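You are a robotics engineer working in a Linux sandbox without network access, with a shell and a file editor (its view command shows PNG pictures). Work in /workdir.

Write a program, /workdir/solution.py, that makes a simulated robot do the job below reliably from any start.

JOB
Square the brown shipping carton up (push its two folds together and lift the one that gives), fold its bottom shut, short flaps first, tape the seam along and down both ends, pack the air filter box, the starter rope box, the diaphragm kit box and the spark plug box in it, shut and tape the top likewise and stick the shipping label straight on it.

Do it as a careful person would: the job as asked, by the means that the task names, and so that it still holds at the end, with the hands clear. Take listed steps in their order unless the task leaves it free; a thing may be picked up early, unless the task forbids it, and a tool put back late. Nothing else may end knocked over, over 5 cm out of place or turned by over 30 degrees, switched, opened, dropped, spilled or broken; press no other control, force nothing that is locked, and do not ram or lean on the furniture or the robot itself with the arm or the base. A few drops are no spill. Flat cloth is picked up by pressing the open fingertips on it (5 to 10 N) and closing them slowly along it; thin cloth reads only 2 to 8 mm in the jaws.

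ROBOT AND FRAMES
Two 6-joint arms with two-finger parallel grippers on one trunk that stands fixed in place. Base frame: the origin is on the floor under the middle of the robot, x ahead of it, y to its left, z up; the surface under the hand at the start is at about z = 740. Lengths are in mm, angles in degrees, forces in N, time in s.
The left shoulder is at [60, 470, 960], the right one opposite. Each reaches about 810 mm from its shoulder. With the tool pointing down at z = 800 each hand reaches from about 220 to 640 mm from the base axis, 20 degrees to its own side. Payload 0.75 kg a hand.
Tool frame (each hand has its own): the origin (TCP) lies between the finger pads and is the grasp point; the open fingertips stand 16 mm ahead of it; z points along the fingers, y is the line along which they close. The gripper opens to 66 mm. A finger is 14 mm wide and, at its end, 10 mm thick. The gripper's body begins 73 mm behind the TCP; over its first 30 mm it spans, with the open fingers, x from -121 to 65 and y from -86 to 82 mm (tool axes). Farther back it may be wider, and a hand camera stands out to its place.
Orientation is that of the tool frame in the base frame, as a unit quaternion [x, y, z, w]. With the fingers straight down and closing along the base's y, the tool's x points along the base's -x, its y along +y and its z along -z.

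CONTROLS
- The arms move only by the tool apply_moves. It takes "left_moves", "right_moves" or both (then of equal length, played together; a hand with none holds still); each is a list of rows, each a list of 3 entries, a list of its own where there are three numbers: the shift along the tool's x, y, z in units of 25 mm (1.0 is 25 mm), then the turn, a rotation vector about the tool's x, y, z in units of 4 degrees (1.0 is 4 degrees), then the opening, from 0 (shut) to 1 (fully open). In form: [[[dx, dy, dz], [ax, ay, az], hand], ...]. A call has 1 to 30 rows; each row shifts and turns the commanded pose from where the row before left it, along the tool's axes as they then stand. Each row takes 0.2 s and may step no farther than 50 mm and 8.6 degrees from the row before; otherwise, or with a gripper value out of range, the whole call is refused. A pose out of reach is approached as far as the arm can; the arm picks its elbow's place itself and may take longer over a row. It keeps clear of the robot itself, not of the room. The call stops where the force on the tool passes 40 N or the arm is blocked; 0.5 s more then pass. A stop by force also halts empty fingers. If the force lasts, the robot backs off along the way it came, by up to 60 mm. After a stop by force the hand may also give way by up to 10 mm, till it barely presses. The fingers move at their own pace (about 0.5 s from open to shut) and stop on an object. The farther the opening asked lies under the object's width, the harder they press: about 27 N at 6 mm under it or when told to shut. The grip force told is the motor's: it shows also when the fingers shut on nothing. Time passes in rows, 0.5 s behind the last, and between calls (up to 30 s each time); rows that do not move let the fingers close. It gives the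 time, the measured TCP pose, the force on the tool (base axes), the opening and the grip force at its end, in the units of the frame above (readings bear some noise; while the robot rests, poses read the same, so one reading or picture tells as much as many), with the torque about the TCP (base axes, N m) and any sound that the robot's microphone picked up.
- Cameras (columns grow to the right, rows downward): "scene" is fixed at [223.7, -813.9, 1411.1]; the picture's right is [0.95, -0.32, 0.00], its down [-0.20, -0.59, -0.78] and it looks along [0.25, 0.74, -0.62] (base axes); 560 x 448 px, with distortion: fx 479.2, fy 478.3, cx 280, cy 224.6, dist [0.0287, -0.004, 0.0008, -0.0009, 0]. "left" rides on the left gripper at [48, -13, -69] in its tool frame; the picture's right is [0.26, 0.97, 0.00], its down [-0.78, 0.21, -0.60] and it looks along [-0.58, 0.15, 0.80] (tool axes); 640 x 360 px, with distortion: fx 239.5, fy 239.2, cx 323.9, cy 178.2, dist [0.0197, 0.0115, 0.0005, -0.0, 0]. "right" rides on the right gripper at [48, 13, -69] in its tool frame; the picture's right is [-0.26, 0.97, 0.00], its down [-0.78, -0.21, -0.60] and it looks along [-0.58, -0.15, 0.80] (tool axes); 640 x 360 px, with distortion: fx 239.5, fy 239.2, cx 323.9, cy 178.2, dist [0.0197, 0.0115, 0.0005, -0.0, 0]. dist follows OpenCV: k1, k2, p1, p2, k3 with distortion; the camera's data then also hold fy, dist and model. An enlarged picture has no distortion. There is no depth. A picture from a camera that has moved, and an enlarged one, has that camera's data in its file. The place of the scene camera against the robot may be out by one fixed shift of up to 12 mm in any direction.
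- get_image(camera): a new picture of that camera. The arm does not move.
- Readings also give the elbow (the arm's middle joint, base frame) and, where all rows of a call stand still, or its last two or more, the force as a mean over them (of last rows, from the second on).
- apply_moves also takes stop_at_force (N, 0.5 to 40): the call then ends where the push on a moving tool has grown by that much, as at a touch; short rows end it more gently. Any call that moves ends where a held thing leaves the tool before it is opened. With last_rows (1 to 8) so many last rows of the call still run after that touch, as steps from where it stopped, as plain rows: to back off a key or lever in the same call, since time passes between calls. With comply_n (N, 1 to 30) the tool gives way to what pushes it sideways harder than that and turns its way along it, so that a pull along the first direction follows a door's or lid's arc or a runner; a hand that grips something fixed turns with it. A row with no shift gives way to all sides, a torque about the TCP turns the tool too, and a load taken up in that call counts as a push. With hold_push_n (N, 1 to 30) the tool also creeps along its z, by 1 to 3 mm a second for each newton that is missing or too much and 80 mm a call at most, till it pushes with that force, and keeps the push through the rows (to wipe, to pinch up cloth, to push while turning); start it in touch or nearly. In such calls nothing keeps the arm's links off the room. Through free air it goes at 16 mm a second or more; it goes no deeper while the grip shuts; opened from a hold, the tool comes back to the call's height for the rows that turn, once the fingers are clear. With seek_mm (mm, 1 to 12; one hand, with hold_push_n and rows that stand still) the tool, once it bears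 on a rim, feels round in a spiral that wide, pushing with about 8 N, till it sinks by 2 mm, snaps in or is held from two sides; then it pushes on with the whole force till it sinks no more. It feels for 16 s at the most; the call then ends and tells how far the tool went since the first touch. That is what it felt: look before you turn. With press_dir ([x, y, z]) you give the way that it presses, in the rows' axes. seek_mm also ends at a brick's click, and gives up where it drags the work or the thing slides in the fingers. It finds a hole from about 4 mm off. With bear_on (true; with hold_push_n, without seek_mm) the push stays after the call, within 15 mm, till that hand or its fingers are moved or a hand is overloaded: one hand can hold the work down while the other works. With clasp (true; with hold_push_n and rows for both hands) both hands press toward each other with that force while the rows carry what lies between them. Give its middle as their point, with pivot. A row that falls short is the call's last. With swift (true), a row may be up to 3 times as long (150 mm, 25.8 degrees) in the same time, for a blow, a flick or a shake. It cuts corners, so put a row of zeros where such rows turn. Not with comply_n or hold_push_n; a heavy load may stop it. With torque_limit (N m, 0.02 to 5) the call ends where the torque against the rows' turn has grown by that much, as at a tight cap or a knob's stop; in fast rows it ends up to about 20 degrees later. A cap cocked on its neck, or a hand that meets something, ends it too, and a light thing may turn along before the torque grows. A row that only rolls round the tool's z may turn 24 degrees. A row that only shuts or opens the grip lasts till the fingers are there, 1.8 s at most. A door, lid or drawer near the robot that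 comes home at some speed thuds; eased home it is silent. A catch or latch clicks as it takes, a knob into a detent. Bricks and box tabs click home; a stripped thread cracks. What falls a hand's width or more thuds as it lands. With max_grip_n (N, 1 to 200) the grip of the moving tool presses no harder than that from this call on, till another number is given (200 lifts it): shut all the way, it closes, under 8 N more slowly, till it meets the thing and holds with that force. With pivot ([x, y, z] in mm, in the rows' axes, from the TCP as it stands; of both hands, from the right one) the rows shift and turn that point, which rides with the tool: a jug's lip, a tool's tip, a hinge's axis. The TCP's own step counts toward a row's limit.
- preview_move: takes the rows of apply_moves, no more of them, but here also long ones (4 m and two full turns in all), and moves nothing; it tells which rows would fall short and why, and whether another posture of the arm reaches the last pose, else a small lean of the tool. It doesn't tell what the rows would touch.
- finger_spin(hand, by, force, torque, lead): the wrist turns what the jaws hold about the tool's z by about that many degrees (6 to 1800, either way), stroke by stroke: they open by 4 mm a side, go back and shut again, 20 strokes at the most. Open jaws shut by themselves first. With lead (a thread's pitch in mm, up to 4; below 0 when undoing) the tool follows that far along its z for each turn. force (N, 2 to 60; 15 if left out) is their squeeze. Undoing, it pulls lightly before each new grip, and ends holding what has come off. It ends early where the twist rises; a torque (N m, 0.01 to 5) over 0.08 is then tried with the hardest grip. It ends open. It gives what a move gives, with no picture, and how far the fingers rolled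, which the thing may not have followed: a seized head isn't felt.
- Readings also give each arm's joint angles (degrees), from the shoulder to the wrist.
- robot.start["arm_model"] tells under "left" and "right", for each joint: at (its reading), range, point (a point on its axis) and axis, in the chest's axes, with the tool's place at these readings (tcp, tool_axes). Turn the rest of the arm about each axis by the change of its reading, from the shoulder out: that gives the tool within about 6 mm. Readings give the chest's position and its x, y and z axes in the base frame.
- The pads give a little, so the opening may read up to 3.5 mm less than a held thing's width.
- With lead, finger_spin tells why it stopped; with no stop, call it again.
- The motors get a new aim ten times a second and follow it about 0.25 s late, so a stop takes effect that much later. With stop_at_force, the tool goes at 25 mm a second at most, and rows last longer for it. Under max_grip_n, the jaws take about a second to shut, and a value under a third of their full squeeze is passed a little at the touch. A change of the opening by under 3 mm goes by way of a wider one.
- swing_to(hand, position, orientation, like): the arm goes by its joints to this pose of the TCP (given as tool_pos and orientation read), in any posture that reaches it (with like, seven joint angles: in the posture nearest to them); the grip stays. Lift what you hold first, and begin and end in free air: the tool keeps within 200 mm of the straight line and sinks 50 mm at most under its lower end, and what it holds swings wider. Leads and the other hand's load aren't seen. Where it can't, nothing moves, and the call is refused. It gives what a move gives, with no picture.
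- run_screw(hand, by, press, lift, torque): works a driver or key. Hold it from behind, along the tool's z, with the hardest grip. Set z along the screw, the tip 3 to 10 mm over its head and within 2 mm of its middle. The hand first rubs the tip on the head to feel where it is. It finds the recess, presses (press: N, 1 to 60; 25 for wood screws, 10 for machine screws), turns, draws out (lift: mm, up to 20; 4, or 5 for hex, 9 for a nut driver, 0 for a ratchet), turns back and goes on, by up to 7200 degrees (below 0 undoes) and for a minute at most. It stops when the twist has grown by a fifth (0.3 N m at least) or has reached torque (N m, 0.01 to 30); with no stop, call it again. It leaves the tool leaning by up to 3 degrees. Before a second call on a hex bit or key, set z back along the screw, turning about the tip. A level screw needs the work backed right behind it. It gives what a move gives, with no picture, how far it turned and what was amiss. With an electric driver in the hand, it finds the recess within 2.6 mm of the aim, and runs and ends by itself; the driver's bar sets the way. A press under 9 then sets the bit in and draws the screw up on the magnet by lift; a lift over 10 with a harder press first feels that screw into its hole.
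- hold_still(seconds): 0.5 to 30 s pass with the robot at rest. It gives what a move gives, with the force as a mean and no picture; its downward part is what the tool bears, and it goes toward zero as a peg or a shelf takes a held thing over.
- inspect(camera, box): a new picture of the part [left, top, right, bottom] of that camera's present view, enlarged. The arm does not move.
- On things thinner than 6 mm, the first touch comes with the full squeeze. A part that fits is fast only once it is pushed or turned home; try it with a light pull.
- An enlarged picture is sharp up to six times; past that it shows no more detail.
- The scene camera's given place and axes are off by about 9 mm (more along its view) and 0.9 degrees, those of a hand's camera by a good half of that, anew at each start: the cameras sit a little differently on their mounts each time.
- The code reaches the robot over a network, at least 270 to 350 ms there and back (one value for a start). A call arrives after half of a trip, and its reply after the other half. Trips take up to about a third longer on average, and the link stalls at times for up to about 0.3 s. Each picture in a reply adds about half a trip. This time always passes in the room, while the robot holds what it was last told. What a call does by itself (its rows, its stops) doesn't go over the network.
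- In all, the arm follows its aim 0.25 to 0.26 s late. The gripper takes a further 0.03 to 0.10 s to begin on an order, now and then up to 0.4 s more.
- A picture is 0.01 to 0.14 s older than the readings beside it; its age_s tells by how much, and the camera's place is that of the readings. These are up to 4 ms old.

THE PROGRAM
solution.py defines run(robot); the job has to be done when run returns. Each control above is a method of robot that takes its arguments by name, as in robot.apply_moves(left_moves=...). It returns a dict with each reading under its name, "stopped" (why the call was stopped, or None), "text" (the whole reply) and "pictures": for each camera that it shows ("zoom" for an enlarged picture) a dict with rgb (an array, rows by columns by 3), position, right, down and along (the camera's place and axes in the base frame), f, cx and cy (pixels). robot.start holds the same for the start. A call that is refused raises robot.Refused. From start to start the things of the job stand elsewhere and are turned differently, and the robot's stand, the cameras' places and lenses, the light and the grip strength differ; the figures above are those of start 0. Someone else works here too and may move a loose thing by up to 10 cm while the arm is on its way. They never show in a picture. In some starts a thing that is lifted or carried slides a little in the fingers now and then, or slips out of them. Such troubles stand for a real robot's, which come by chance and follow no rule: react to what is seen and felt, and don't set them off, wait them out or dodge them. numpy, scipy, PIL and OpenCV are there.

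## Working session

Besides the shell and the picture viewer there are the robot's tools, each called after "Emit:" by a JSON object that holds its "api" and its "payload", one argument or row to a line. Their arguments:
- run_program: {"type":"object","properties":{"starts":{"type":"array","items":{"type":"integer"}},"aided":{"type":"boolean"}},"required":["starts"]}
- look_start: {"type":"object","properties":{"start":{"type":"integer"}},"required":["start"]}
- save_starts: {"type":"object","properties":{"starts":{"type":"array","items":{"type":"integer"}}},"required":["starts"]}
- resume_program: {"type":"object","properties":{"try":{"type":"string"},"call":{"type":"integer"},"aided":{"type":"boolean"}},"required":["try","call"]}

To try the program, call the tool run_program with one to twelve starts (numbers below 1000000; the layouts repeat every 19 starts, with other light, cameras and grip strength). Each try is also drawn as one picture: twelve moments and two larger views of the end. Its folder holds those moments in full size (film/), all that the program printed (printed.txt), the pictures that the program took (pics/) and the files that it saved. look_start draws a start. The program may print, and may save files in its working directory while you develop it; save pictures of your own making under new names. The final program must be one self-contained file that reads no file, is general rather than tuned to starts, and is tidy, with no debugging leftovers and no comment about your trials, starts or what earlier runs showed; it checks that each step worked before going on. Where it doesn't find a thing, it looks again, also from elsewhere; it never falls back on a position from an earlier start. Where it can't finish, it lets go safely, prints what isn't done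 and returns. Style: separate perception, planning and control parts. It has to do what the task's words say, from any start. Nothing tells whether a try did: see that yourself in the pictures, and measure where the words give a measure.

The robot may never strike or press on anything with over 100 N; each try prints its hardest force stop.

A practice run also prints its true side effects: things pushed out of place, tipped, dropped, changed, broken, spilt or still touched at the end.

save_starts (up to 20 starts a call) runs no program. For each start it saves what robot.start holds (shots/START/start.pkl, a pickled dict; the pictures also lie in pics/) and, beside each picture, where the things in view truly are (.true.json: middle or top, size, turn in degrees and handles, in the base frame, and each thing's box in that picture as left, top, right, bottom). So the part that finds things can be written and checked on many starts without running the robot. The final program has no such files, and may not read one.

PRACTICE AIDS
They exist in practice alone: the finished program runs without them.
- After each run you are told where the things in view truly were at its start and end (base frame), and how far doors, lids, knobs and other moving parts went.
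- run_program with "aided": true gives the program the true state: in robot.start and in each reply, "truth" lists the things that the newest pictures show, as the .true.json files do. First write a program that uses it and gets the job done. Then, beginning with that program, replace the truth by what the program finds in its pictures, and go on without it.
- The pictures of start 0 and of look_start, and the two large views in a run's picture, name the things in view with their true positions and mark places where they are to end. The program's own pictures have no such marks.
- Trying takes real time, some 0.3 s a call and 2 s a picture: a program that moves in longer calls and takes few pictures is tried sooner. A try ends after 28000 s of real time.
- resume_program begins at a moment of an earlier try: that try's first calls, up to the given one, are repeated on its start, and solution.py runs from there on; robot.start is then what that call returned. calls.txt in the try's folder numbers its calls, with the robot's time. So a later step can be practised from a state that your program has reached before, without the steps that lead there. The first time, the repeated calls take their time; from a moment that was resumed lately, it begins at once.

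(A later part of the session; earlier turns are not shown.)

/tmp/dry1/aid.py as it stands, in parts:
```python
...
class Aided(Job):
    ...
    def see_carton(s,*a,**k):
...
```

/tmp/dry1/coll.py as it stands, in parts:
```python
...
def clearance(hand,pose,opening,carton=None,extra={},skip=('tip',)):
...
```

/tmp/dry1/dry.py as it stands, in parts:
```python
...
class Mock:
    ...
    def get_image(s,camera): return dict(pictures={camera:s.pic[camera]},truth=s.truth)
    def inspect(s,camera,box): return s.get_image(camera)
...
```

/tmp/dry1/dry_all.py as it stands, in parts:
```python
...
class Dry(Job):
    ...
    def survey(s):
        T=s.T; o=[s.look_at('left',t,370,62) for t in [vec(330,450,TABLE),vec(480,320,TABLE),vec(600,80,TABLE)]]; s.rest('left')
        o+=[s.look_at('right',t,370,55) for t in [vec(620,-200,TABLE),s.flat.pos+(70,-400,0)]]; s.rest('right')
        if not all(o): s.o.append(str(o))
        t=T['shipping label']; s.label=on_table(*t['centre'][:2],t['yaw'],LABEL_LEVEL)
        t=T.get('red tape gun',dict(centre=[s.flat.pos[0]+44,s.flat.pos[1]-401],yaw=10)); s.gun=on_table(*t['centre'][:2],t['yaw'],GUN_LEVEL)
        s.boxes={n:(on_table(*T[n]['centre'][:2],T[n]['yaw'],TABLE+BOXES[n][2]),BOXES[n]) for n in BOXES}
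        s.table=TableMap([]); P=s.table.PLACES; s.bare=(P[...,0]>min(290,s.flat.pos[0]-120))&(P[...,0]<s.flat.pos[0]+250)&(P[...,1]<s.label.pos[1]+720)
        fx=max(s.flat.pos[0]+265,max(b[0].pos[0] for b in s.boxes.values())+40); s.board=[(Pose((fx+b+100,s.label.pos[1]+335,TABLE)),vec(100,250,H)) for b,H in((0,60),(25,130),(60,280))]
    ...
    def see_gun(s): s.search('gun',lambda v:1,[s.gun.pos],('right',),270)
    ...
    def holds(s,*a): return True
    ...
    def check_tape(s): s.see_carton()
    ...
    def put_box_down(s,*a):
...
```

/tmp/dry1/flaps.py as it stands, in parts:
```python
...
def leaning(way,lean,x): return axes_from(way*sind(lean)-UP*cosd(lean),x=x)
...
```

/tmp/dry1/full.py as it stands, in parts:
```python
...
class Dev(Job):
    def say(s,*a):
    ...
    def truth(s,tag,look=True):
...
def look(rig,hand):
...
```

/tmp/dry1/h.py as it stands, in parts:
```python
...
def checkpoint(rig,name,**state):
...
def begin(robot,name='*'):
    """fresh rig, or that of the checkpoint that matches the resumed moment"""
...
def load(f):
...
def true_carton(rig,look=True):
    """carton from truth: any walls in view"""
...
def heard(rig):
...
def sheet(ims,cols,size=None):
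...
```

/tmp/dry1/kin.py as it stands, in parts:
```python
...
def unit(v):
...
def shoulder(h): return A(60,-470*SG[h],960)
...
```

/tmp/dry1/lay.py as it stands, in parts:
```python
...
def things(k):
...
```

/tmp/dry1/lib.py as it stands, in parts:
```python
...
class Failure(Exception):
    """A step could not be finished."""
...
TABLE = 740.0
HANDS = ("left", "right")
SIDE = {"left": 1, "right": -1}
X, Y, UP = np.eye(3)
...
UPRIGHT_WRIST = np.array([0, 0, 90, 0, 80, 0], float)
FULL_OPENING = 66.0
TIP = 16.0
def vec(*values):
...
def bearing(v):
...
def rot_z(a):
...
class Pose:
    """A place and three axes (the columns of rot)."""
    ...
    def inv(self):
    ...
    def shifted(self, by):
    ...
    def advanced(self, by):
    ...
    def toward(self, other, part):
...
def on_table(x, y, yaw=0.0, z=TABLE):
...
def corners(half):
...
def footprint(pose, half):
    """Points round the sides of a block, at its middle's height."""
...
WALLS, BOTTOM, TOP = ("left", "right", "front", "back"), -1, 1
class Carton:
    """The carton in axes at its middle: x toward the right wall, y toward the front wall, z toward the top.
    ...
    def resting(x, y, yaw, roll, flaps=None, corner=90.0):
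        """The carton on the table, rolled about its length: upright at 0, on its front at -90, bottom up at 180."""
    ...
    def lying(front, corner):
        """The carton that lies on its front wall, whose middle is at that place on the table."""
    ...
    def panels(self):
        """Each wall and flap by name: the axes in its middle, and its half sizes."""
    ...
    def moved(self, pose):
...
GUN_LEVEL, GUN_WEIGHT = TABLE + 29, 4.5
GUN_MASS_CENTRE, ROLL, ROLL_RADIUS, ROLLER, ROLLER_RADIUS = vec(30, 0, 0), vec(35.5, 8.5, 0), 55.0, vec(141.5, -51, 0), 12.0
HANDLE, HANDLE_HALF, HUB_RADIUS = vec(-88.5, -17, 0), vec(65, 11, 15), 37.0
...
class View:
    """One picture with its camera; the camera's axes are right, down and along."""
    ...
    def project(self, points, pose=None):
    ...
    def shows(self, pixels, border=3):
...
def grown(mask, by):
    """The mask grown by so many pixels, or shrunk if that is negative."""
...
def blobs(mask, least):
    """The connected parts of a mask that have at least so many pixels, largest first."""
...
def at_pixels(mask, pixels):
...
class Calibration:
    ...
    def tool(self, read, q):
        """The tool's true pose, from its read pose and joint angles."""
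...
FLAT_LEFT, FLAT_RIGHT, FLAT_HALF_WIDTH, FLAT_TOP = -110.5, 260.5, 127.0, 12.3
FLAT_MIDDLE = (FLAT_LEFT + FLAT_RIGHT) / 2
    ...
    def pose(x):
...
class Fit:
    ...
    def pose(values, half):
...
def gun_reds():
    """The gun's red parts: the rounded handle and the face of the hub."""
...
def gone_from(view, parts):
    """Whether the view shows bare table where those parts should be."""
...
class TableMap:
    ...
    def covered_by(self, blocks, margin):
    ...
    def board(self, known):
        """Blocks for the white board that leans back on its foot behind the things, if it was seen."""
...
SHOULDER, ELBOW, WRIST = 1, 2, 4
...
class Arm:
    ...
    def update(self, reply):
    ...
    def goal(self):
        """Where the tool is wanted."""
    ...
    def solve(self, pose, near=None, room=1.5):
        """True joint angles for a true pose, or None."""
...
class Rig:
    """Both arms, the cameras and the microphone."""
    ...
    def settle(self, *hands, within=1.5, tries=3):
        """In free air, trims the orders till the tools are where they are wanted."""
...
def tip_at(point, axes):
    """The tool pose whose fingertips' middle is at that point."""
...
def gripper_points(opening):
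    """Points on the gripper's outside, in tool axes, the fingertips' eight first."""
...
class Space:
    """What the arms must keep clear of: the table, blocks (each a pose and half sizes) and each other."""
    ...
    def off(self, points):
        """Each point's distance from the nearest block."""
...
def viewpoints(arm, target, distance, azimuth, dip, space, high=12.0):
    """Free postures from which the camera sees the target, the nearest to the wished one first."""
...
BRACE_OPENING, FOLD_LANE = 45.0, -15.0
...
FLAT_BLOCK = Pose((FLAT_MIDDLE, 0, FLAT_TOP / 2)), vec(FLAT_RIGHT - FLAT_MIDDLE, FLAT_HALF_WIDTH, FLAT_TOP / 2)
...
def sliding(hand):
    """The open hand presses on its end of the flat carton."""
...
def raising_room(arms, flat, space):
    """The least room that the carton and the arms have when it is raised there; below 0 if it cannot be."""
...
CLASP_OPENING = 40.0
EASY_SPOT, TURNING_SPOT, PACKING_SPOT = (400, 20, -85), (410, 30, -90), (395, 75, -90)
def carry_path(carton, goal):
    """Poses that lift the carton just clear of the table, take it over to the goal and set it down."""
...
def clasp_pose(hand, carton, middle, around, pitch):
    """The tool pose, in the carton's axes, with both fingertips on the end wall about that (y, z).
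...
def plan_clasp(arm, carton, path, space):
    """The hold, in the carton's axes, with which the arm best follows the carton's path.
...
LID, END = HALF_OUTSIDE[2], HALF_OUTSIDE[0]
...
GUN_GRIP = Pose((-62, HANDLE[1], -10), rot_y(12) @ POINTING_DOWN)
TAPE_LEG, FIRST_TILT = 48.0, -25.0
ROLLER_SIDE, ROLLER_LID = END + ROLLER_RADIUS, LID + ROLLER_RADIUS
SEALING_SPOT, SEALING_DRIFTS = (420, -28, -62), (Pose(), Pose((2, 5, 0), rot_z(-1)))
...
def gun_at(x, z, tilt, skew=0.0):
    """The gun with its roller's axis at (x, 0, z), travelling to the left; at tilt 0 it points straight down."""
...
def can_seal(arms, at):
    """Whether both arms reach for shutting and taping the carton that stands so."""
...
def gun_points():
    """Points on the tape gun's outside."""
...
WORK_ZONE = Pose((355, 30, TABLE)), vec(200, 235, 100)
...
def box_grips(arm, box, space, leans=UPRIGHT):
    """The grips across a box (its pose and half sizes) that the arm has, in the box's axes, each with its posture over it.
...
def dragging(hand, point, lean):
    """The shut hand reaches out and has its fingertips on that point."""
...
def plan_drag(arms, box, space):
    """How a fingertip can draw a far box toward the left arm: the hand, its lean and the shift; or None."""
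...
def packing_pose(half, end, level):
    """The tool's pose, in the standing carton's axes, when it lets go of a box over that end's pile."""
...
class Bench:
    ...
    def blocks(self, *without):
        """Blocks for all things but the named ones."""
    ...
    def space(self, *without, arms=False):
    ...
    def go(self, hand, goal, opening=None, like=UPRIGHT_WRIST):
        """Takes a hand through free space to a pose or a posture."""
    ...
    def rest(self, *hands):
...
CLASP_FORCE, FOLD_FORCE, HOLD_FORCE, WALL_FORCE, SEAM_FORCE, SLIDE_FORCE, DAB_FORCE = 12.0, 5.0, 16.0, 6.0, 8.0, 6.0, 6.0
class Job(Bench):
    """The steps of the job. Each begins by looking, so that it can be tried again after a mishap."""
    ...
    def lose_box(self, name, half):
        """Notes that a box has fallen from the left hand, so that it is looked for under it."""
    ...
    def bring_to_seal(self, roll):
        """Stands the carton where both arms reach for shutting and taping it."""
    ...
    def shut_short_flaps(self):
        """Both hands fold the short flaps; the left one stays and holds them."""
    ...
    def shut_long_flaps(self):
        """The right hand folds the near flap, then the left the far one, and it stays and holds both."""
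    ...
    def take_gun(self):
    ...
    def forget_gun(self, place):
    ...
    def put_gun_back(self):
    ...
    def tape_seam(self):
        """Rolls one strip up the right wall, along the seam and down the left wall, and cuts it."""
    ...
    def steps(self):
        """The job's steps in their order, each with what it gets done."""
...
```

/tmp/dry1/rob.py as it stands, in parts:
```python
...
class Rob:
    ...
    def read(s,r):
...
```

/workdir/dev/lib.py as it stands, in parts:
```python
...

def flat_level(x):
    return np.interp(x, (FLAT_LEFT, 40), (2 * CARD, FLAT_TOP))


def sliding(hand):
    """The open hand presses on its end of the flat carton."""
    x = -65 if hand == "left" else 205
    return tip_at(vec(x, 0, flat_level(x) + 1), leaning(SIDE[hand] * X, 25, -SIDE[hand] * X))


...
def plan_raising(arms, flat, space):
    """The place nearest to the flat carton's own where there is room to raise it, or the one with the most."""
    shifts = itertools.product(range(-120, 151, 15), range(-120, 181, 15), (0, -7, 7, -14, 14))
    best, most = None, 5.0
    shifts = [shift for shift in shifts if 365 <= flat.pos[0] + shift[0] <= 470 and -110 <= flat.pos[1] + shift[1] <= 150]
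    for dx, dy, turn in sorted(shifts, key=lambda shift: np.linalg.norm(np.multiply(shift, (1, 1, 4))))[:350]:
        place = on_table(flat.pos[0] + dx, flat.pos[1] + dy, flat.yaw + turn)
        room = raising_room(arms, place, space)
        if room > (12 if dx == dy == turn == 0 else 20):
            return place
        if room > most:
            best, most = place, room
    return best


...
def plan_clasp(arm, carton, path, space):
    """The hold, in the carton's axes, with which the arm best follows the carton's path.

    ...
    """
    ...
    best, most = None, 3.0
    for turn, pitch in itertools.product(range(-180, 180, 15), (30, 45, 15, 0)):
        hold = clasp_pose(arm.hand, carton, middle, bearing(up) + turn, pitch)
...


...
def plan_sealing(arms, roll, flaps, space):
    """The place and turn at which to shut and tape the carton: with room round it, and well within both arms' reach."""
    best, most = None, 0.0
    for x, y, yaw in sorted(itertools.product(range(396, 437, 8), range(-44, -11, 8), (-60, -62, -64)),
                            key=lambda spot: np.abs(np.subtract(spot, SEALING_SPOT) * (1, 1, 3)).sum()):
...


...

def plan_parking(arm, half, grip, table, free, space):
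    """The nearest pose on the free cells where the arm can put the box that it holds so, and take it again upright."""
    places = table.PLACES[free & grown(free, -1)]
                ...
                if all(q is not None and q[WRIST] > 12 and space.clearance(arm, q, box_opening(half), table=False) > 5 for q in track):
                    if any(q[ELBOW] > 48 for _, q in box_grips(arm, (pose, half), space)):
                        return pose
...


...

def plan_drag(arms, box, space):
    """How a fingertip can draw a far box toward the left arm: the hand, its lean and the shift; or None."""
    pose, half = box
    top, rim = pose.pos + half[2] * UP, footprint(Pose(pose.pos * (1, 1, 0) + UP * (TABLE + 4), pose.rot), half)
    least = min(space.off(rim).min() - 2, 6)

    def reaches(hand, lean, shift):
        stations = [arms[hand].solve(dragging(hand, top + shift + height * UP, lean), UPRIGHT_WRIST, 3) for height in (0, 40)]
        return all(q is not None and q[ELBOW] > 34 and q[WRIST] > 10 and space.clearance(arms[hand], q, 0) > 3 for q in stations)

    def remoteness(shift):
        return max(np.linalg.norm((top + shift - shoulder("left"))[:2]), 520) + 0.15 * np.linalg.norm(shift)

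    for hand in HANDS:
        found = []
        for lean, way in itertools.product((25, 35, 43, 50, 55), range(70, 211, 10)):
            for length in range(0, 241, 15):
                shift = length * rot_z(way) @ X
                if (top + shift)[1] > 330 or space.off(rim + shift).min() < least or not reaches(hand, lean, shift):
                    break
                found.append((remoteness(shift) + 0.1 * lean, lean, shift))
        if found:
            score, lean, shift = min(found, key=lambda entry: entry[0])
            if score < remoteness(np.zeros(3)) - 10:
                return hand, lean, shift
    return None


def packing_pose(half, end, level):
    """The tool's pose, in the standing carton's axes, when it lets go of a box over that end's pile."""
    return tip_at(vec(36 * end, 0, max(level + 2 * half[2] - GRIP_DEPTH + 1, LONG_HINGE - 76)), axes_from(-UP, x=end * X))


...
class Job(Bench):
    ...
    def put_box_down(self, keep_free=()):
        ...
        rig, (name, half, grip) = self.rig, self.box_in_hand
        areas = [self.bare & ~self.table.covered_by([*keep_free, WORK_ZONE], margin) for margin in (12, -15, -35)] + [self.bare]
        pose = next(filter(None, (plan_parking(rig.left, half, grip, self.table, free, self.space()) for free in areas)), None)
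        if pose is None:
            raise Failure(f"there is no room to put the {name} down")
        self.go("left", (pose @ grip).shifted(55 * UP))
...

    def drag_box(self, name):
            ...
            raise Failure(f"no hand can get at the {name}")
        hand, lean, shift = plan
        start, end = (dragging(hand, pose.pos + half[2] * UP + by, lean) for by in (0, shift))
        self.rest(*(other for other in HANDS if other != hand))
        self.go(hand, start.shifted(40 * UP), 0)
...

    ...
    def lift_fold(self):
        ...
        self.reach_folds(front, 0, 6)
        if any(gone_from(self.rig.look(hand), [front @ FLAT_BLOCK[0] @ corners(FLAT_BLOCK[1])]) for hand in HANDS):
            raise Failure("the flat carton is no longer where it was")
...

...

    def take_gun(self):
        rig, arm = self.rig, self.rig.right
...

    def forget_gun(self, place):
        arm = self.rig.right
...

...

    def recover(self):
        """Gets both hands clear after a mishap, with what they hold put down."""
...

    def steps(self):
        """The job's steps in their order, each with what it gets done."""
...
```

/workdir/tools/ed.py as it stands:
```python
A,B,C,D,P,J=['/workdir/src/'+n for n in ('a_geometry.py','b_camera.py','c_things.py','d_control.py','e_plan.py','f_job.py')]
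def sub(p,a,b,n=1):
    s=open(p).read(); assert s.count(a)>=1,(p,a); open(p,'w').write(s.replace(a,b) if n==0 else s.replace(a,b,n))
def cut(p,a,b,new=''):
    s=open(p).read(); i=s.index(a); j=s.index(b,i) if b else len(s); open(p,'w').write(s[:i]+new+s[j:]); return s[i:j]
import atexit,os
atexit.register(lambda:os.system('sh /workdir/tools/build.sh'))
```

```bash
cd /workdir/dev; grep CK ../runs/061_start13/notes.txt | tr '\n' ';'; python3 - <<'E'
from h import *
d=pickle.load(open('/workdir/runs/061_start13/ck_s11.pkl','rb'))
print(d['truth']['red tape gun']); print(d['truth']['shipping label']); print(d['truth']['label feeder']); print(d['truth']['carton']); print(list(d['truth']))
E
grep -n "true roller\|def true_gun\|def gun_" *.py | head
```

```text
[42 t125 c12] CK s1 call 42;[55 t152 c17] CK s2 call 55;[158 t320 c24] CK s3 call 158;[213 t444 c30] CK s4 call 213;[303 t669 c51] CK s5 call 303;[347 t781 c73] CK s6 call 347;[355 t797 c73] CK s7 call 355;[378 t841 c77] CK s8 call 378;[400 t883 c82] CK s9 call 400;[420 t921 c87] CK s10 call 420;[440 t958 c90] CK s11 call 440;[524 t1195 c138] CK s12 call 524;[580 t1325 c152] CK s13 call 580;[589 t1342 c153] CK s14 call 589;[592 t1350 c154] CK s15 call 592;{'name': 'red tape gun', 'centre': [509.0, -344.0, 769.0], 'size': [307.0, 125.0, 58.0], 'yaw': 11.0, 'tilt': 0, 'foot_top_z': [740.0, 798.0], 'handles': [[421.0, -380.0, 769.0]]}
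{'name': 'shipping label', 'centre': [655.0, -170.0, 815.0], 'size': [76.0, 114.0, 0.0], 'yaw': -90.0, 'tilt': 0, 'foot_top_z': [814.0, 816.0]}
{'name': 'label feeder', 'centre': [681.0, -170.0, 777.0], 'size': [120.0, 118.0, 75.0], 'yaw': -90.0, 'tilt': 0, 'foot_top_z': [740.0, 815.0]}
{'name': 'brown shipping carton', 'centre': [467.0, 70.0, 792.0], 'size': [220.0, 101.0, 4.0], 'yaw': -91.0, 'tilt': 90, 'foot_top_z': [742.0, 843.0]}
['carton', 'air filter box', 'inside', 'starter rope box', 'diaphragm kit box', 'spark plug box', 'shipping label', 'back bottom flap', 'right bottom flap', 'front bottom flap', 'left bottom flap', 'back wall', 'left wall', 'right wall', 'left top flap', 'back top flap', 'right top flap', 'red tape gun', 'label feeder', 'front top flap', 'carton leaflet']
h.py:67:def gun_truth(rig):
lib.py:796:def gun_reds():
lib.py:1554:def gun_at(x, z, tilt, skew=0.0):
lib.py:1596:def gun_exit(q):
lib.py:1607:def gun_points():
lib.py:1765:    def gun_blocks(self):
```

```bash
cd /workdir; cat >> dev/full.py <<'E'
def save_state(job,name,k):
    state={a:b for a,b in vars(job).items() if a not in('rig','views')}
    checkpoint(job.rig,name,job=state,k=k)
def true_gun(rig,at):
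    """roller (x,y,z) and tilt in the standing carton's axes"""
    g=rig.robot.truth['red tape gun']; c=at.inv()@np.array(g['centre'],float); d=c-at.inv()@np.array(g['handles'][0],float)
    tilt=np.degrees(np.arctan2(d[0],-d[2]))-bearing(-HANDLE); P=Pose(c,gun_at(0,0,tilt).rot); return P@ROLLER,tilt,np.degrees(np.arcsin(d[1]/94))
def watch(job):
    rig=job.rig; mv=rig.move
    def move(**k):
        mv(**k)
        if 'right' in k and job.gun_in_hand:
            rig.robot.get_image(camera='scene'); at=job.carton.standing
            try: ta=true_carton(rig,False).standing
            except Exception: ta=at
            r,t,sk=true_gun(rig,ta); G=at.inv()@rig.right.pose@job.gun_in_hand; b=G@ROLLER
            job.say(f"  roller true{r.round()} t{t:.0f} s{sk:.0f}{'' if 'red tape gun' in rig.robot.fresh else '?'} bel{b.round()} t{np.degrees(np.arctan2(G.rot[0,0],-G.rot[2,0])):.0f} w{rig.right.width}",heard(rig))
    rig.move=move
def unwatch(job): job.rig.__dict__.pop('move',None)
def ends(job,tag):
    at=job.carton.standing; rig=job.rig
    for hand in HANDS:
        p=at@vec(-SIDE[hand]*END,0,15); arm=rig.arms[hand]
        q=next(viewpoints(arm,p,230,bearing(SIDE[hand]*at.rot[:,0]),32,job.space(arms=True)),None)
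        if q is None: continue
        try: job.go(hand,q,FULL_OPENING)
        except Failure: continue
        v=rig.look(hand); c=np.clip(v.project(p),(110,62),(530,298))
        z=rig.robot.inspect(camera=hand,box=[int(c[0]-107),int(c[1]-60),int(c[0]+107),int(c[1]+60)])['pictures']['zoom']['rgb']
        cv2.imwrite(f'end_{tag}_{hand}.png',np.asarray(z)[::-1,::-1,::-1]); job.rest(hand)
E
cat > solution.py <<'E'
import sys; sys.path.insert(0,'/workdir/dev')
from full import *
def run(robot):
    rig,st=begin(robot); job=Dev(rig); vars(job).update(st['job'])
    job.see_carton(); job.bring_to_seal(0); job.shut_short_flaps(); job.shut_long_flaps(); job.see_carton(("right",)); job.take_gun()
    save_state(job,'gun',11); watch(job); job.tape_seam(); unwatch(job); job.put_gun_back(); job.check_tape(); ends(job,'top')
E
```

```text
(no output)
```

Emit:
{"api": "resume_program", "payload": {
  "try": "061_start13",
  "call": 440,
  "aided": true
}}

```text
start 13: the program crashed; ended at 949 s after 0 calls; force stops 4, the hardest at 43 N; side effects: parcel front bottom is still touched; picture: runs/062_start13/film.png
truly, at the start (base frame, mm): brown shipping carton middle [455.0, 55.0, 742.0], turned -90.0 degrees; air filter box middle [340.0, 256.0, 757.0], turned -120.0 degrees; brown shipping carton inside top [410.0, 55.0, 818.0], turned -90.0 degrees; starter rope box middle [633.0, 324.0, 755.0], turned -93.0 degrees; diaphragm kit box middle [670.0, 168.0, 751.0], turned -117.0 degrees; spark plug box middle [460.0, 255.0, 753.0], turned -94.0 degrees; shipping label middle [655.0, -170.0, 815.0], turned -90.0 degrees; brown shipping carton back bottom flap middle [366.0, -95.0, 751.0], turned to 0.0 degrees (shut 90.0, open 0.0);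 brown shipping carton right bottom flap middle [370.0, -130.0, 744.0], turned to -0.0 degrees (shut 90.0, open 0.0); brown shipping carton front bottom flap middle [366.0, 55.0, 742.0], turned to 0.0 degrees (shut 90.0, open 0.0); brown shipping carton left bottom flap middle [370.0, 90.0, 748.0], turned to 0.0 degrees (shut 90.0, open 0.0); brown shipping carton back wall middle [455.0, -95.0, 751.0], turned to 178.0 degrees (shut 90.0, open 0.0); brown shipping carton left wall middle [455.0, 90.0, 748.0], turned to 2.0 degrees (shut 90.0, open 0.0); brown shipping carton right wall middle [455.0, -130.0, 744.0], turned to 2.0 degrees (shut 90.0, open 0.0); brown shipping carton left top flap middle [540.0, 90.0, 748.0], turned to 0.0 degrees (shut 90.0, open 0.0); brown shipping carton back top flap middle [544.0, -95.0, 751.0], turned to 0.0 degrees (shut 90.0, open 0.0)
truly, at the end (base frame, mm): brown shipping carton middle [357.0, 163.0, 1225.0], turned 0.0 degrees; air filter box middle [327.0, 315.0, 757.0], turned -91.0 degrees; starter rope box middle [367.0, 438.0, 755.0], turned -90.0 degrees; diaphragm kit box middle [324.0, 537.0, 751.0], turned -180.0 degrees; spark plug box middle [295.0, 438.0, 753.0], turned -91.0 degrees; shipping label middle [655.0, -170.0, 815.0], turned -90.0 degrees; brown shipping carton front bottom flap middle [371.0, 179.0, 1311.0], turned to -8.2 degrees (shut 90.0, open 0.0); brown shipping carton front top flap middle [343.0, 132.0, 1144.0], turned to -16.6 degrees (shut 90.0, open 0.0); brown shipping carton right wall middle [470.0, 237.0, 1188.0], turned to 85.1 degrees (shut 90.0, open 0.0); brown shipping carton left bottom flap middle [294.0, 250.0, 1280.0], turned to 65.1 degrees (shut 90.0, open 0.0); brown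 shipping carton left wall middle [250.0, 239.0, 1225.0], turned to 85.1 degrees (shut 90.0, open 0.0); brown shipping carton right top flap middle [457.0, 217.0, 1107.0], turned to 0.1 degrees (shut 90.0, open 0.0); brown shipping carton back wall middle [364.0, 312.0, 1187.0], turned to 94.9 degrees (shut 90.0, open 0.0); brown shipping carton left top flap middle [236.0, 219.0, 1143.0], turned to -0.5 degrees (shut 90.0, open 0.0); brown shipping carton back bottom flap middle [378.0, 335.0, 1272.0], turned to -2.2 degrees (shut 90.0, open 0.0); brown shipping carton back top flap middle [350.0, 286.0, 1104.0], turned to 8.0 degrees (shut 90.0, open 0.0)
truly, parts that move: brown shipping carton back bottom flap turns from 90 (shut) to 0 (open) degrees: 0 at the start, -12.9 to 4 on the way, -2.2 at the end; brown shipping carton right bottom flap turns from 90 (shut) to 0 (open) degrees: -0 at the start, -0 to 96.8 on the way, 50.7 at the end; brown shipping carton front bottom flap turns from 90 (shut) to 0 (open) degrees: 0 at the start, -23.1 to 4.5 on the way, -8.2 at the end; brown shipping carton left bottom flap turns from 90 (shut) to 0 (open) degrees: 0 at the start, 0 to 112.2 on the way, 65.1 at the end; brown shipping carton back wall turns from 90 (shut) to 0 (open) degrees: 178 at the start, 45 to 178 on the way, 94.9 at the end; brown shipping carton left wall turns from 90 (shut) to 0 (open) degrees: 2 at the start, 2 to 135 on the way, 85.1 at the end; brown shipping carton right wall turns from 90 (shut) to 0 (open) degrees: 2 at the start, 2 to 135 on the way, 85.1 at the end; brown shipping carton left top flap turns from 90 (shut) to 0 (open) degrees: 0 at the start, -0.7 to 1.4 on the way, -0.5 at the end
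no checkpoint at t=949.0
```

```bash
cd /workdir/dev; cat > t_seal.py <<'E'
from h import *
import lib
from lay import things
class Rb: start=pickle.load(open('/workdir/shots/14/start.pkl','rb'))
rig=Rig(Rb)
for roll in (0,180):
  for yaw in (-56,-62,-68,-74):
    print('roll',roll,'yaw',yaw)
    for x in range(440,379,-15):
        row=''
        for tilt in (-25,-15,-5):
            lib.FIRST_TILT=tilt
            for y in range(20,-81,-10):
                at=Carton.resting(x,y,yaw,roll,{(w,BOTTOM):90. for w in WALLS} if roll==0 else None).standing
                row+='#' if can_seal(rig.arms,at) else '.'
            row+='  '
        print(x,row)
E
python3 t_seal.py | paste - - - - - - | expand -t 4 | head -0; python3 t_seal.py > /tmp/o.txt; (sed -n 1,24p /tmp/o.txt) > /tmp/a.txt; sed -n 25,48p /tmp/o.txt > /tmp/b.txt; paste /tmp/a.txt /tmp/b.txt | expand -t 48
```

```text
roll 0 yaw -56                                  roll 180 yaw -56
440 #####......  #######....  ########...       440 ######.....  ######.....  ######.....  
425 ######.....  #######....  ########...       425 #######....  #######....  #######....  
410 ######.....  ######.....  ######...#.       410 #####......  #####......  #####......  
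395 #####.#....  #####.###..  #####.#####       395 ###........  ###.....#..  ###.....#..  
380 ...........  ...........  ...........       380 #....###...  #....#####.  #....#####.  
roll 0 yaw -62                                  roll 180 yaw -62
440 ..#####....  ..#####....  ..#####....       440 ..###......  ..###......  ..###......  
425 ..######...  ..######...  ..######...       425 .######....  .######....  .######....  
410 ..#######..  ..#######..  ..#######..       410 .#######...  .#######...  .#######...  
395 ..########.  ..########.  ..########.       395 .########..  .########..  .########..  
380 ...........  ...........  ...........       380 .#########.  .#########.  .#########.  
roll 0 yaw -68                                  roll 180 yaw -68
440 .....#.....  .....#.....  .....#.....       440 ...........  ...........  ...........  
425 .....###...  .....###...  .....###...       425 ....##.....  ....##.....  ....##.....  
410 .....####..  .....####..  .....####..       410 ....###....  ....###....  ....###....  
395 ....######.  ....######.  ....######.       395 ....####...  ....####...  ....####...  
380 ....#######  ....#######  ....#######       380 ....#####..  ....#####..  ....#####..  
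roll 0 yaw -74                                  roll 180 yaw -74
440 ...........  ...........  ...........       440 ...........  ...........  ...........  
425 ...........  ...........  ...........       425 ...........  ...........  ...........  
410 ...........  ...........  ...........       410 ...........  ...........  ...........  
395 .......##..  .......##..  .......##..       395 .......#...  .......#...  .......#...  
380 .......###.  .......###.  .......###.       380 .......##..  .......##..  .......##..  
```

```bash
cd /workdir/dev; python3 - <<'E'
from h import *
from lay import things
out={}
for k in range(19):
    row=[]
    for s in (k,k+19):
        st=pickle.load(open(f'/workdir/shots/{s}/start.pkl','rb')); v=View(st['pictures']['scene'])
        L=np.log(v.smooth+4); r,b=L[...,0]-L[...,1],L[...,2]-L[...,1]
        m=(np.abs(r+.15)<.12)&(np.abs(b+.14)<.15)&(r<-.06); m=grown(grown(m,-1),1); m=blobs(grown(m,3),100)[0]&m
        G=np.stack([*np.mgrid[100:1100:10,-900:900:10],np.full((100,180),740)],-1); px=v.project(G); sh=v.shows(px); t=at_pixels(m,px)&sh
        band=t[25:50].mean(0)>.3; j=np.nonzero(band)[0].max(); vis=sh[25:50,min(j+3,179)].mean()>.8
        near=np.nonzero(t[:,max(j-25,0):j-3].mean(1)>.3)[0].min()
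        w=(np.hypot(r,b)<.1)&(v.smooth.max(2)>150)
        row+=[f"{G[0,j,1]}{'' if vis else '+'}/{G[near,0,0]}"]
    T=things(k); print(k,row,'label',T['shipping label']['centre'][:2],T.get('carton',{}).get('centre'))
E
```

```text
0 ['400/260', '300/210'] label [681.0, -361.0] [392.0, -119.0, 742.0]
1 ['530+/260', '500+/290'] label [636.0, -152.0] [422.0, 65.0, 742.0]
2 ['480/340', '430+/260'] label [604.0, -196.0] [403.0, -22.0, 742.0]
3 ['490/210', '430/190'] label [515.0, -258.0] [317.0, -72.0, 742.0]
4 ['510/230', '70/530'] label [605.0, -270.0] [405.0, -45.0, 742.0]
5 ['590+/290', '530+/270'] label [677.0, -168.0] [456.0, 62.0, 742.0]
6 ['400/440', '390+/230'] label [605.0, -270.0] [405.0, -45.0, 742.0]
7 ['450+/220', '450+/250'] label [704.0, -245.0] [342.0, -30.0, 742.0]
8 ['560+/230', '630+/240'] label [599.0, -103.0] [397.0, 66.0, 742.0]
9 ['-300/240', '490/230'] label [698.0, -257.0] [443.0, 7.0, 742.0]
10 ['620/230', '550+/230'] label [659.0, -174.0] None
11 ['560/420', '500+/300'] label [655.0, -120.0] [455.0, 105.0, 742.0]
12 ['530+/240', '190/230'] label [652.0, -165.0] [433.0, 41.0, 742.0]
13 ['640/420', '600/280'] label [655.0, -170.0] [455.0, 55.0, 742.0]
14 ['590+/240', '510+/230'] label [605.0, -170.0] [405.0, 55.0, 742.0]
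15 ['540+/260', '470+/230'] label [605.0, -170.0] [405.0, 55.0, 742.0]
16 ['480+/220', '460+/240'] label [669.0, -263.0] [426.0, -78.0, 742.0]
17 ['-390/250', '420+/220'] label [640.0, -308.0] [421.0, -128.0, 742.0]
18 ['460+/280', '270/260'] label [663.0, -138.0] [451.0, 21.0, 742.0]
```

```bash
cd /workdir/dev; ls ../v | head -50 | tr '\n' ' '; python3 - <<'E'
from h import *
best=[]
for f in glob.glob('/workdir/runs/061_start1[34]/views/*.view')+glob.glob('/workdir/runs/061_start1/views/*.view'):
    v=load(f); w=(v.smooth.min(2)>170).mean(); best.append((w,f))
best.sort(); ims=[]
for w,f in best[-4:]:
    print(w,f); ims.append(cv2.rotate(load(f).rgb[...,::-1].copy(),cv2.ROTATE_180))
sheet(ims,2)
E
find ../runs -name "*zoom*.png" | wc -l; ls ../runs/00[2-5]*/pics | head -30 | tr '\n' ' '
```

```text
a.png b.png 0.1554470486111111 /workdir/runs/061_start1/views/0385.view
0.15880208333333334 /workdir/runs/061_start14/views/0094.view
0.16667534722222221 /workdir/runs/061_start14/views/0047.view
0.17997829861111111 /workdir/runs/061_start1/views/0347.view
0
000_scene.png 
```

View /workdir/v/a.png

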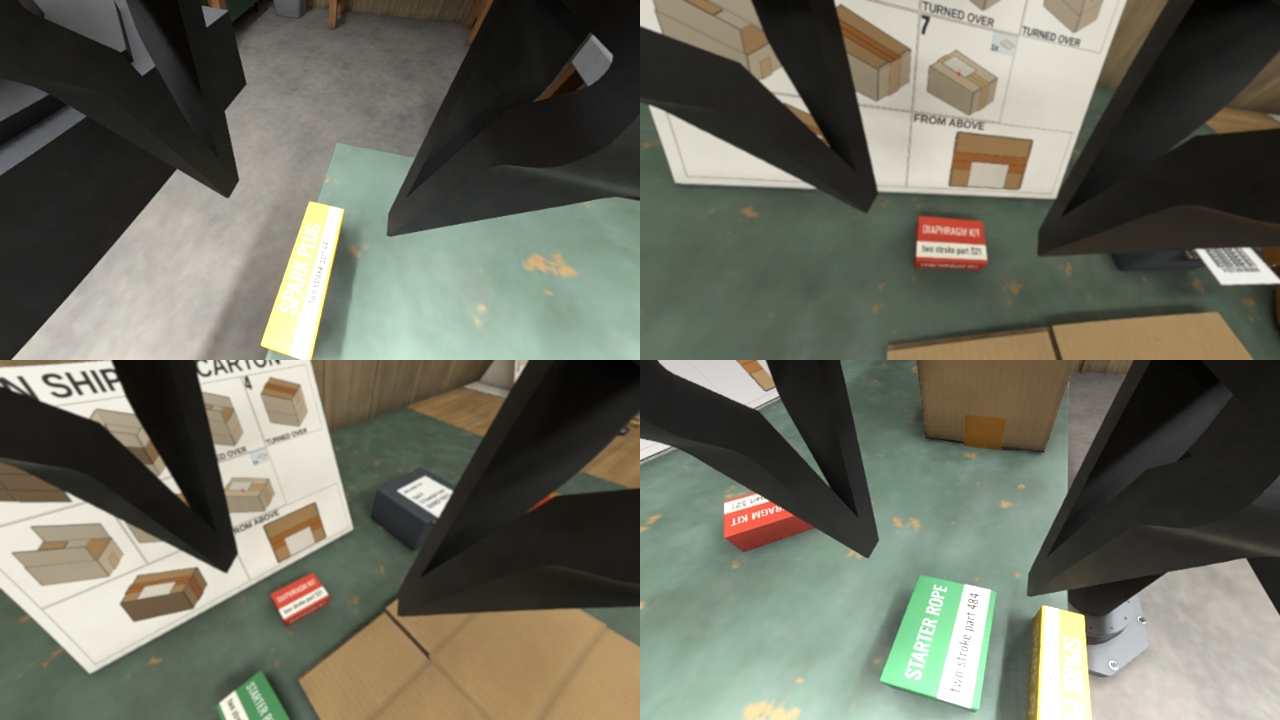

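```bash
cd /workdir; PYTHONPATH=tools python3 - <<'E'
from ed import *
# parking
cut(J,'''        areas = [self.bare &''','''        if pose is None:
            raise Failure(f"there is no room to put''','''        areas = [grown(self.bare, -inset) & ~self.table.covered_by([*keep_free, WORK_ZONE], margin)
                 for inset, margin in ((3, 12), (2, -20), (1, -40))] + [grown(self.bare, -1)]
        later = Space([*self.blocks("flat", "carton"), *packing_blocks()])
        pose = next(filter(None, (plan_parking(rig.left, half, grip, self.table, free, self.space(), later) for free in areas)), None)
''')
sub(P,'''def plan_parking(arm, half, grip, table, free, space):
    """The nearest pose on the free cells where the arm can put the box that it holds so, and take it again upright."""''','''def packing_blocks():
    """The carton as it will stand for packing."""
    flaps = {(wall, BOTTOM): 90.0 for wall in WALLS} | {(wall, TOP): -35.0 for wall in ("front", "back")}
    return Carton.resting(*PACKING_SPOT, 0, flaps).panels().values()


def plan_parking(arm, half, grip, table, free, space, later):
    """The nearest pose on the free cells where the arm can put the box that it holds so, and later take it upright."""''')
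sub(P,'''for _, q in box_grips(arm, (pose, half), space)):''','''for _, q in box_grips(arm, (pose, half), later)):''')
# sliding
sub(P,'''def sliding(hand):
    """The open hand presses on its end of the flat carton."""
    x = -65 if hand == "left" else 205
    return tip_at(vec(x, 0, flat_level(x) + 1), leaning(SIDE[hand] * X, 25, -SIDE[hand] * X))''','''def sliding(hand, flat):
    """The open hand presses on its end of the flat carton: on the wall, or on the far flap if the trunk is near."""
    x = -65 if hand == "left" else 205
    y = 0 if (flat @ (x * X))[0] > 315 else 88
    return tip_at(vec(x, y, flat_level(x) + 1), leaning(SIDE[hand] * X, 25, -SIDE[hand] * X))''')
sub(J,'''        for hand in HANDS:
            self.go(hand, (self.flat @ sliding(hand)).shifted(45 * UP), BRACE_OPENING)
        rig.settle(*HANDS)
        pull = 0.4 * SLIDE_FORCE * unit(place.pos - self.flat.pos + 1e-6 * UP)
        starts, ends = ({hand: flat @ sliding(hand) for hand in HANDS} for flat in (self.flat, place))
''','''        starts, ends = ({hand: flat @ sliding(hand, self.flat) for hand in HANDS} for flat in (self.flat, place))
        for hand in HANDS:
            self.go(hand, starts[hand].shifted(45 * UP), BRACE_OPENING)
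        rig.settle(*HANDS)
        pull = 0.4 * SLIDE_FORCE * unit(place.pos - self.flat.pos + 1e-6 * UP)
''')
sub(J,'''[front @ FLAT_BLOCK[0] @ corners(FLAT_BLOCK[1])]) for hand''','''[front @ FLAT_FACE]) for hand''')
sub(P,'''

def flat_level(x):''','''FLAT_FACE = corners(vec(FLAT_RIGHT - FLAT_MIDDLE - 4, FLAT_HALF_WIDTH - 4, 0))[::2] + (FLAT_MIDDLE, 0, 10)


def flat_level(x):''')
E
cd dev; sed -i 's/s.label.pos\[1\]+720/s.label.pos[1]+740/' dry_all.py; cat > dbg3.py <<'E'
import sys
sys.argv=['x','2','9']
exec(open('dry_all.py').read())
n='starter rope box'; pose,half=job.boxes[n]; top=pose.pos+half[2]*UP; print(top,pose.yaw,job.board[0][0].pos)
for hand in HANDS:
  arm=job.rig.arms[hand]
  for lean in (25,35,43,50,55):
    q=arm.solve(dragging(hand,top,lean),UPRIGHT_WRIST,3)
    print(hand,lean,q,q is not None and [round(job.space(n,*w).clearance(arm,q,0)) for w in((),('flat',),('board',))])
sp=job.space(n); rim=footprint(Pose(pose.pos * (1, 1, 0) + UP * (TABLE + 4), pose.rot), half)
print([[round(sp.off(rim+L*rot_z(w)@X).min()) for L in (0,15,30,60,90)] for w in (70,80,90,100)])
E
python3 dbg3.py
```

```text
9 t256 c7 air dia drag spa[650  86][575 215] spa drag sta[639 -85][613 -14] FAIL making room: no hand can get at the starter rope box @clear_boxes>park_box>drag_box>drag_box
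[613.3 -14.5 770. ] 177.0 [808.  78. 740.]
left 25 None False
left 35 None False
left 43 None False
left 50 [41.2 65.  49.4 -0.  15.6  0. ] [18, 27, 18]
left 55 [41.2 64.  54.7 -0.   6.3  0. ] [9, 21, 9]
right 25 None False
right 35 None False
right 43 [39.5 62.6 50.6 -0.  23.9  0. ] [27, 27, 27]
right 50 [39.5 60.4 59.  -0.  10.5  0. ] [18, 27, 18]
right 55 [39.5 59.9 63.4  0.   1.6 -0. ] [9, 21, 9]
[[11, 15, 18, 26, 30], [11, 12, 13, 16, 18], [11, 9, 8, 5, 3], [11, 7, 3, -4, -4]]
```

```bash
cd /workdir; PYTHONPATH=tools python3 - <<'E'
from ed import *
cut(P,'''def plan_drag(arms, box, space):''','''def packing_pose(''','''def plan_drag(arms, box, space):
    """How a fingertip can draw a far box toward the left arm: the hand, and its first and last pose; or None."""
    pose, half = box
    top, rim = pose.pos + half[2] * UP, footprint(Pose(pose.pos * (1, 1, 0) + UP * (TABLE + 4), pose.rot), half)
    least = min(space.off(rim).min() - 2, 6)

    def reaches(hand, tool):
        stations = [arms[hand].solve(tool.shifted(height * UP), UPRIGHT_WRIST, 3) for height in (0, 40)]
        return all(q is not None and q[ELBOW] > 34 and q[WRIST] > 10 and space.clearance(arms[hand], q, 0) > 3 for q in stations)

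    def touching(hand, shift):
        return next((tool for tool in (dragging(hand, top + shift, lean) for lean in (25, 33, 40, 45, 49, 53)) if reaches(hand, tool)), None)

    def remoteness(shift):
        return max(np.linalg.norm((top + shift - shoulder("left"))[:2]), 520) + 0.15 * np.linalg.norm(shift)

    for hand in HANDS:
        start, found = touching(hand, np.zeros(3)), []
        for way in range(70, 211, 10) if start else ():
            for shift in np.outer(range(15, 241, 15), rot_z(way) @ X):
                end = (top + shift)[1] < 330 and space.off(rim + shift).min() > least and touching(hand, shift)
                if not end or not reaches(hand, start.toward(end, 0.5)):
                    break
                found.append((remoteness(shift), end))
        score, end = min(found, key=lambda pair: pair[0], default=(np.inf, None))
        if score < remoteness(np.zeros(3)) - 10:
            return hand, start, end
    return None


''')
cut(J,'''        hand, lean, shift = plan
''','''        self.rest(*(other''','''        hand, start, end = plan
        shift = end @ (TIP * UP) - start @ (TIP * UP)
''')
E
cd dev; (python3 dry_all.py 10 9 3 17 > /tmp/a.txt 2>&1 &  python3 dry_all.py 10 0 4 6 > /tmp/b.txt 2>&1; wait); cat /tmp/a.txt /tmp/b.txt
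```

```text
9 t807 c50 air dia drag spa[650  86][537 280] spa drag sta[639 -85][620  18] drag sta[620  18][620 258] sta slide[  0 -15]
3 t780 c85 air sta spa drag dia[494  47][449 124] dia slide[ 60 135] slide_flat/feeder/r=2
17 t744 c51 air sta dia drag spa[ 610 -111][533 100] spa slide[-15  30]
0 t788 c59 spa sta dia drag air[629 -78][445  76] air slide[-15  60]
4 t783 c64 dia air drag spa[634 227][543 279] spa drag sta[595 -95][595  40] sta slide[-15   0]
6 t769 c56 air spa sta drag dia[604 -34][562 202] dia slide[-15   0]
```

```bash
cd /workdir; PYTHONPATH=tools python3 - <<'E'
from ed import *
sub(P,'''    """The open hand presses on its end of the flat carton: on the wall, or on the far flap if the trunk is near."""
    x = -65 if hand == "left" else 205
    y = 0 if (flat @ (x * X))[0] > 315 else 88
''','''    """The open hand presses on its end of the flat carton, off its middle if the trunk is near."""
    x = -65 if hand == "left" else 205
    y = np.clip(300 - (flat @ (x * X))[0], 0, 88)
''')
sub(P,'''        place = on_table(flat.pos[0] + dx, flat.pos[1] + dy, flat.yaw + turn)
        room = raising_room(arms, place, space)
''','''        place = on_table(flat.pos[0] + dx, flat.pos[1] + dy, flat.yaw + turn)
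        passing = [space.off(flat.toward(place, part) @ rim).min() for part in (0, 0.25, 0.5, 0.75)]
        room = raising_room(arms, place, space) if min(passing) > min(passing[0], 5) - 1 else -1
''')
sub(P,'''    best, most = None, 5.0
    shifts = [shift''','''    best, most, rim = None, 5.0, Carton.lying(Pose(), 0).rim()
    shifts = [shift''')
cut(P,'''    best, most = None, 0.0
    for x, y, yaw in sorted(itertools.product(range(396''','''        if room > most:
            strays''','''    clasp = clasp_pose("right", Carton(Pose()), (0, 12), 90, 45).shifted(30 * X) @ gripper_points(CLASP_OPENING)
    tools = np.concatenate([clasp, gun_at(ROLLER_SIDE + 18, LID - TAPE_LEG, FIRST_TILT) @ gun_points()])
    best, most = None, 0.0
    for x, y, yaw in sorted(itertools.product(range(388, 437, 8), range(-44, 5, 8), (-58, -60, -62, -64)),
                            key=lambda spot: np.abs(np.subtract(spot, SEALING_SPOT) * (1, 1, 3)).sum()):
        carton = Carton.resting(x, y, yaw, roll, flaps)
        room = min(space.off(carton.rim()).min(), space.off(carton.standing @ tools).min() + 8, 28)
''')
# gun
cut(J,'''    def take_gun(self):''','''    def forget_gun(''','''    def lift_gun(self):
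        rig, arm = self.rig, self.rig.right
        for _ in range(3):
            self.see_gun()
            grip = self.gun @ GUN_GRIP
            self.go("right", grip.advanced(-70), FULL_OPENING)
            rig.settle("right")
            if not gone_from(rig.look("right"), [self.gun @ part for part in gun_reds()]):
                break
        rig.move(right=[grip], step=15)
        rig.grip("right", 0, rows=5)
        self.gun_in_hand, self.gun_home, self.gun = GUN_GRIP.inv(), self.gun_home or self.gun, self.gun
        self.expect_gun()
        arm.contact, arm.load = self.gun_in_hand @ ROLLER, self.gun_in_hand @ gun_points()
        arm.weight = self.gun_in_hand @ GUN_MASS_CENTRE, GUN_WEIGHT
        self.gun = None
        rig.move(right=[grip.shifted(30 * UP)], step=10)
        rig.move(right=[grip.shifted(110 * UP)])
        self.expect_gun()

    def expect_gun(self):
        if not self.holds("right", 2 * HANDLE_HALF[1] + 2):
            raise Failure("the tape gun is not in the hand")

    def take_gun(self):
        """Takes the gun up, and if it slips, takes it up again; the left hand stays as it is."""
        self.persist(self.lift_gun, functools.partial(self.free_hand, "right"))

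''')
cut(J,'''    def recover(self):''','''    def steps(self):''','''    def free_hand(self, hand):
        """Gets a hand clear after a mishap. It keeps what it holds, and what it has lost is looked for under it."""
        rig, arm = self.rig, self.rig.arms[hand]
        if hand == "left" and self.box_in_hand and not self.holds("left", 2 * self.box_in_hand[1][1]):
            self.lose_box(*self.box_in_hand[:2])
        if hand == "right" and self.gun_in_hand and not self.holds("right", 2 * HANDLE_HALF[1] + 2):
            gun = arm.pose @ self.gun_in_hand
            self.forget_gun(on_table(*gun.pos[:2], gun.yaw, GUN_LEVEL))
        if not (self.box_in_hand if hand == "left" else self.gun_in_hand or self.label_roll):
            arm.contact = TIP * UP
            rig.grip(hand, min(max(arm.opening, arm.width + 8), FULL_OPENING), rows=2)
        if self.space().clearance(arm, arm.aim) < 25:
            back = arm.goal.advanced(-15).shifted(10 * UP)
            rig.move(**{hand: [back, back.shifted(50 * UP)]}, step=10, partly=True)

    def recover(self):
        """Gets both hands clear after a mishap, with what they hold put down."""
        for hand in HANDS:
            with contextlib.suppress(Failure):
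                self.free_hand(hand)
        if self.box_in_hand:
            self.put_box_down()
        self.rest("left")
        if self.gun_in_hand:
            self.put_gun_back()
        self.rest("right")

    def persist(self, step, recover=None, tries=3):
        """Does a step, and after a mishap gets clear and tries it again."""
        for tries_left in reversed(range(tries)):
            try:
                return step()
            except Failure as failure:
                print(f"Mishap: {failure}.")
                with contextlib.suppress(Failure):
                    (recover or self.recover)()
                if not tries_left:
                    raise

''')
sub(J,'''        self.gun_in_hand, self.gun_home, self.gun = GUN_GRIP.inv(), self.gun_home or self.gun, self.gun
''','''        self.gun_in_hand, self.gun_home = GUN_GRIP.inv(), self.gun_home or self.gun
''')
E
cd dev; (python3 dry_all.py 14 3 2 > /tmp/a.txt 2>&1 &  python3 dry_all.py 14 4 7 > /tmp/b.txt 2>&1; wait); cat /tmp/a.txt /tmp/b.txt
```

```text
3 t817 c86 air sta spa drag dia[494  47][449 124] dia slide[ 60 135] nocarry(np.float64(420.0), np.float64(-28.0), np.float64(-62.0), 0) nocarry(np.float64(420.0), np.float64(-28.0), np.float64(-62.0), 0) FAIL shutting and taping the top: the hands cannot carry the carton to its place @seal>bring_to_seal>bring slide_flat/feeder/r=12 lift_gun/gun/r=9
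2 t1076 c85 air spa sta drag dia[619  77][492 183] dia lift_gun/gun/r=9
4 t1115 c96 dia air drag spa[634 227][543 279] spa drag sta[595 -95][595  40] sta slide[-15   0] lift_gun/gun/r=9 tape_seam/feeder/r=9
7 t1096 c83 spa air dia drag sta[545  -1][483 168] sta slide[30 30] take_box/board/l=-2 lift_gun/gun/r=9
```

```bash
cd /workdir/dev; cat > dbg3.py <<'E'
import sys
sys.argv=['x','10','3']
exec(open('dry_all.py').read())
pickle.dump({k:v for k,v in vars(job).items() if k!='rig'},open('/tmp/j3.pkl','wb'))
E
python3 dbg3.py; cat > dbg4.py <<'E'
from h import *
class Rb: start=pickle.load(open('/workdir/shots/3/start.pkl','rb'))
job=Job(Rig(Rb)); vars(job).update(pickle.load(open('/tmp/j3.pkl','rb'))); c=job.carton
print(job.board[0][0].pos,job.board[0][1], job.label.pos)
for spot in ((420,-28,-62),(404,-12,-60),(396,-4,-60)):
    goal=Carton.resting(*spot,0,c.flaps); path=carry_path(c,goal.pose)
    for w in ((),('board',),('feeder',)):
        print(spot,w,[plan_clasp(job.rig.arms[h],c,path,job.space('carton',*w)) is not None for h in HANDS], round(job.space('carton',*w).off(goal.rim()).min()))
E
python3 dbg4.py
```

```text
3 t780 c73 air sta spa drag dia[494  47][449 124] dia slide[ 60 135] slide_flat/feeder/r=12 lift_gun/gun/r=9
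[682.  77. 740.] [100. 250.  60.] [ 515. -258.  815.]
(420, -28, -62) () [True, False] 41
(420, -28, -62) ('board',) [True, False] 67
(420, -28, -62) ('feeder',) [True, True] 41
(404, -12, -60) () [True, False] 55
(404, -12, -60) ('board',) [True, False] 88
(404, -12, -60) ('feeder',) [True, True] 55
(396, -4, -60) () [True, False] 62
(396, -4, -60) ('board',) [True, False] 99
(396, -4, -60) ('feeder',) [True, True] 62
```

```bash
cd /workdir; PYTHONPATH=tools python3 - <<'E'
from ed import *
sub(P,'''itertools.product(range(-180, 180, 15), (30, 45, 15, 0)):''','''itertools.product(range(-180, 180, 15), (30, 45, 15, 0, 55)):''')
E
cd dev; cat >> dbg4.py <<'E'
goal=Carton.resting(420,-28,-62,0,c.flaps); arm=job.rig.right; sp=job.space('carton'); panels=Space(list(c.moved(Pose()).panels().values()))
for z in (12,30):
  for pitch in (30,45,55):
    row=[]
    for around in range(45,136,15):
        hold=clasp_pose('right',c,(0,z),around,pitch); qs=[arm.solve(p@hold.shifted(30*X),UPRIGHT_WRIST) for p in (c.pose,goal.pose)]
        row.append(f"{panels.off(hold @ gripper_points(CLASP_OPENING)[8:]).min():.0f}/"+'/'.join('-' if q is None else f'{sp.clearance(arm,q,40):.0f}:{q[4]:.0f}' for q in qs))
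    print(z,pitch,row)
E
python3 dbg4.py
```

```text
[682.  77. 740.] [100. 250.  60.] [ 515. -258.  815.]
(420, -28, -62) () [True, True] 41
(420, -28, -62) ('board',) [True, True] 67
(420, -28, -62) ('feeder',) [True, True] 41
(404, -12, -60) () [True, True] 55
(404, -12, -60) ('board',) [True, True] 88
(404, -12, -60) ('feeder',) [True, True] 55
(396, -4, -60) () [True, True] 62
(396, -4, -60) ('board',) [True, True] 99
(396, -4, -60) ('feeder',) [True, True] 62
12 30 ['18/8:71/-', '18/14:63/-', '18/15:54/-33:93', '18/32:-48/-28:83', '18/40:-44/-35:75', '18/34:-45/-34:71', '18/23:-52/-34:-69']
12 45 ['11/26:76/-', '11/27:64/-', '11/37:50/-9:91', '11/46:36/-1:75', '11/55:-25/-9:62', '11/50:-24/-17:54', '11/38:-35/-25:-52']
12 55 ['6/24:83/-', '6/33:68/-', '6/47:52/1:91', '6/57:35/8:71', '6/56:18/7:54', '6/50:-9/-1:-42', '6/45:-26/-12:-40']
30 30 ['18/17:71/-', '18/14:63/-', '18/26:55/-17:94', '18/41:-47/-10:84', '18/43:-43/-17:76', '18/48:-44/-23:71', '18/41:-50/-26:-69']
30 45 ['11/26:77/-', '11/34:65/-', '11/46:51/9:92', '11/55:37/16:76', '11/60:-25/9:63', '11/67:-22/1:54', '11/56:-33/-7:-52']
30 55 ['6/33:84/-', '6/46:69/-', '6/57:54/1:92', '6/65:37/18:73', '6/74:19/17:56', '6/68:-7/12:43', '6/63:-23/1:-40']
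```

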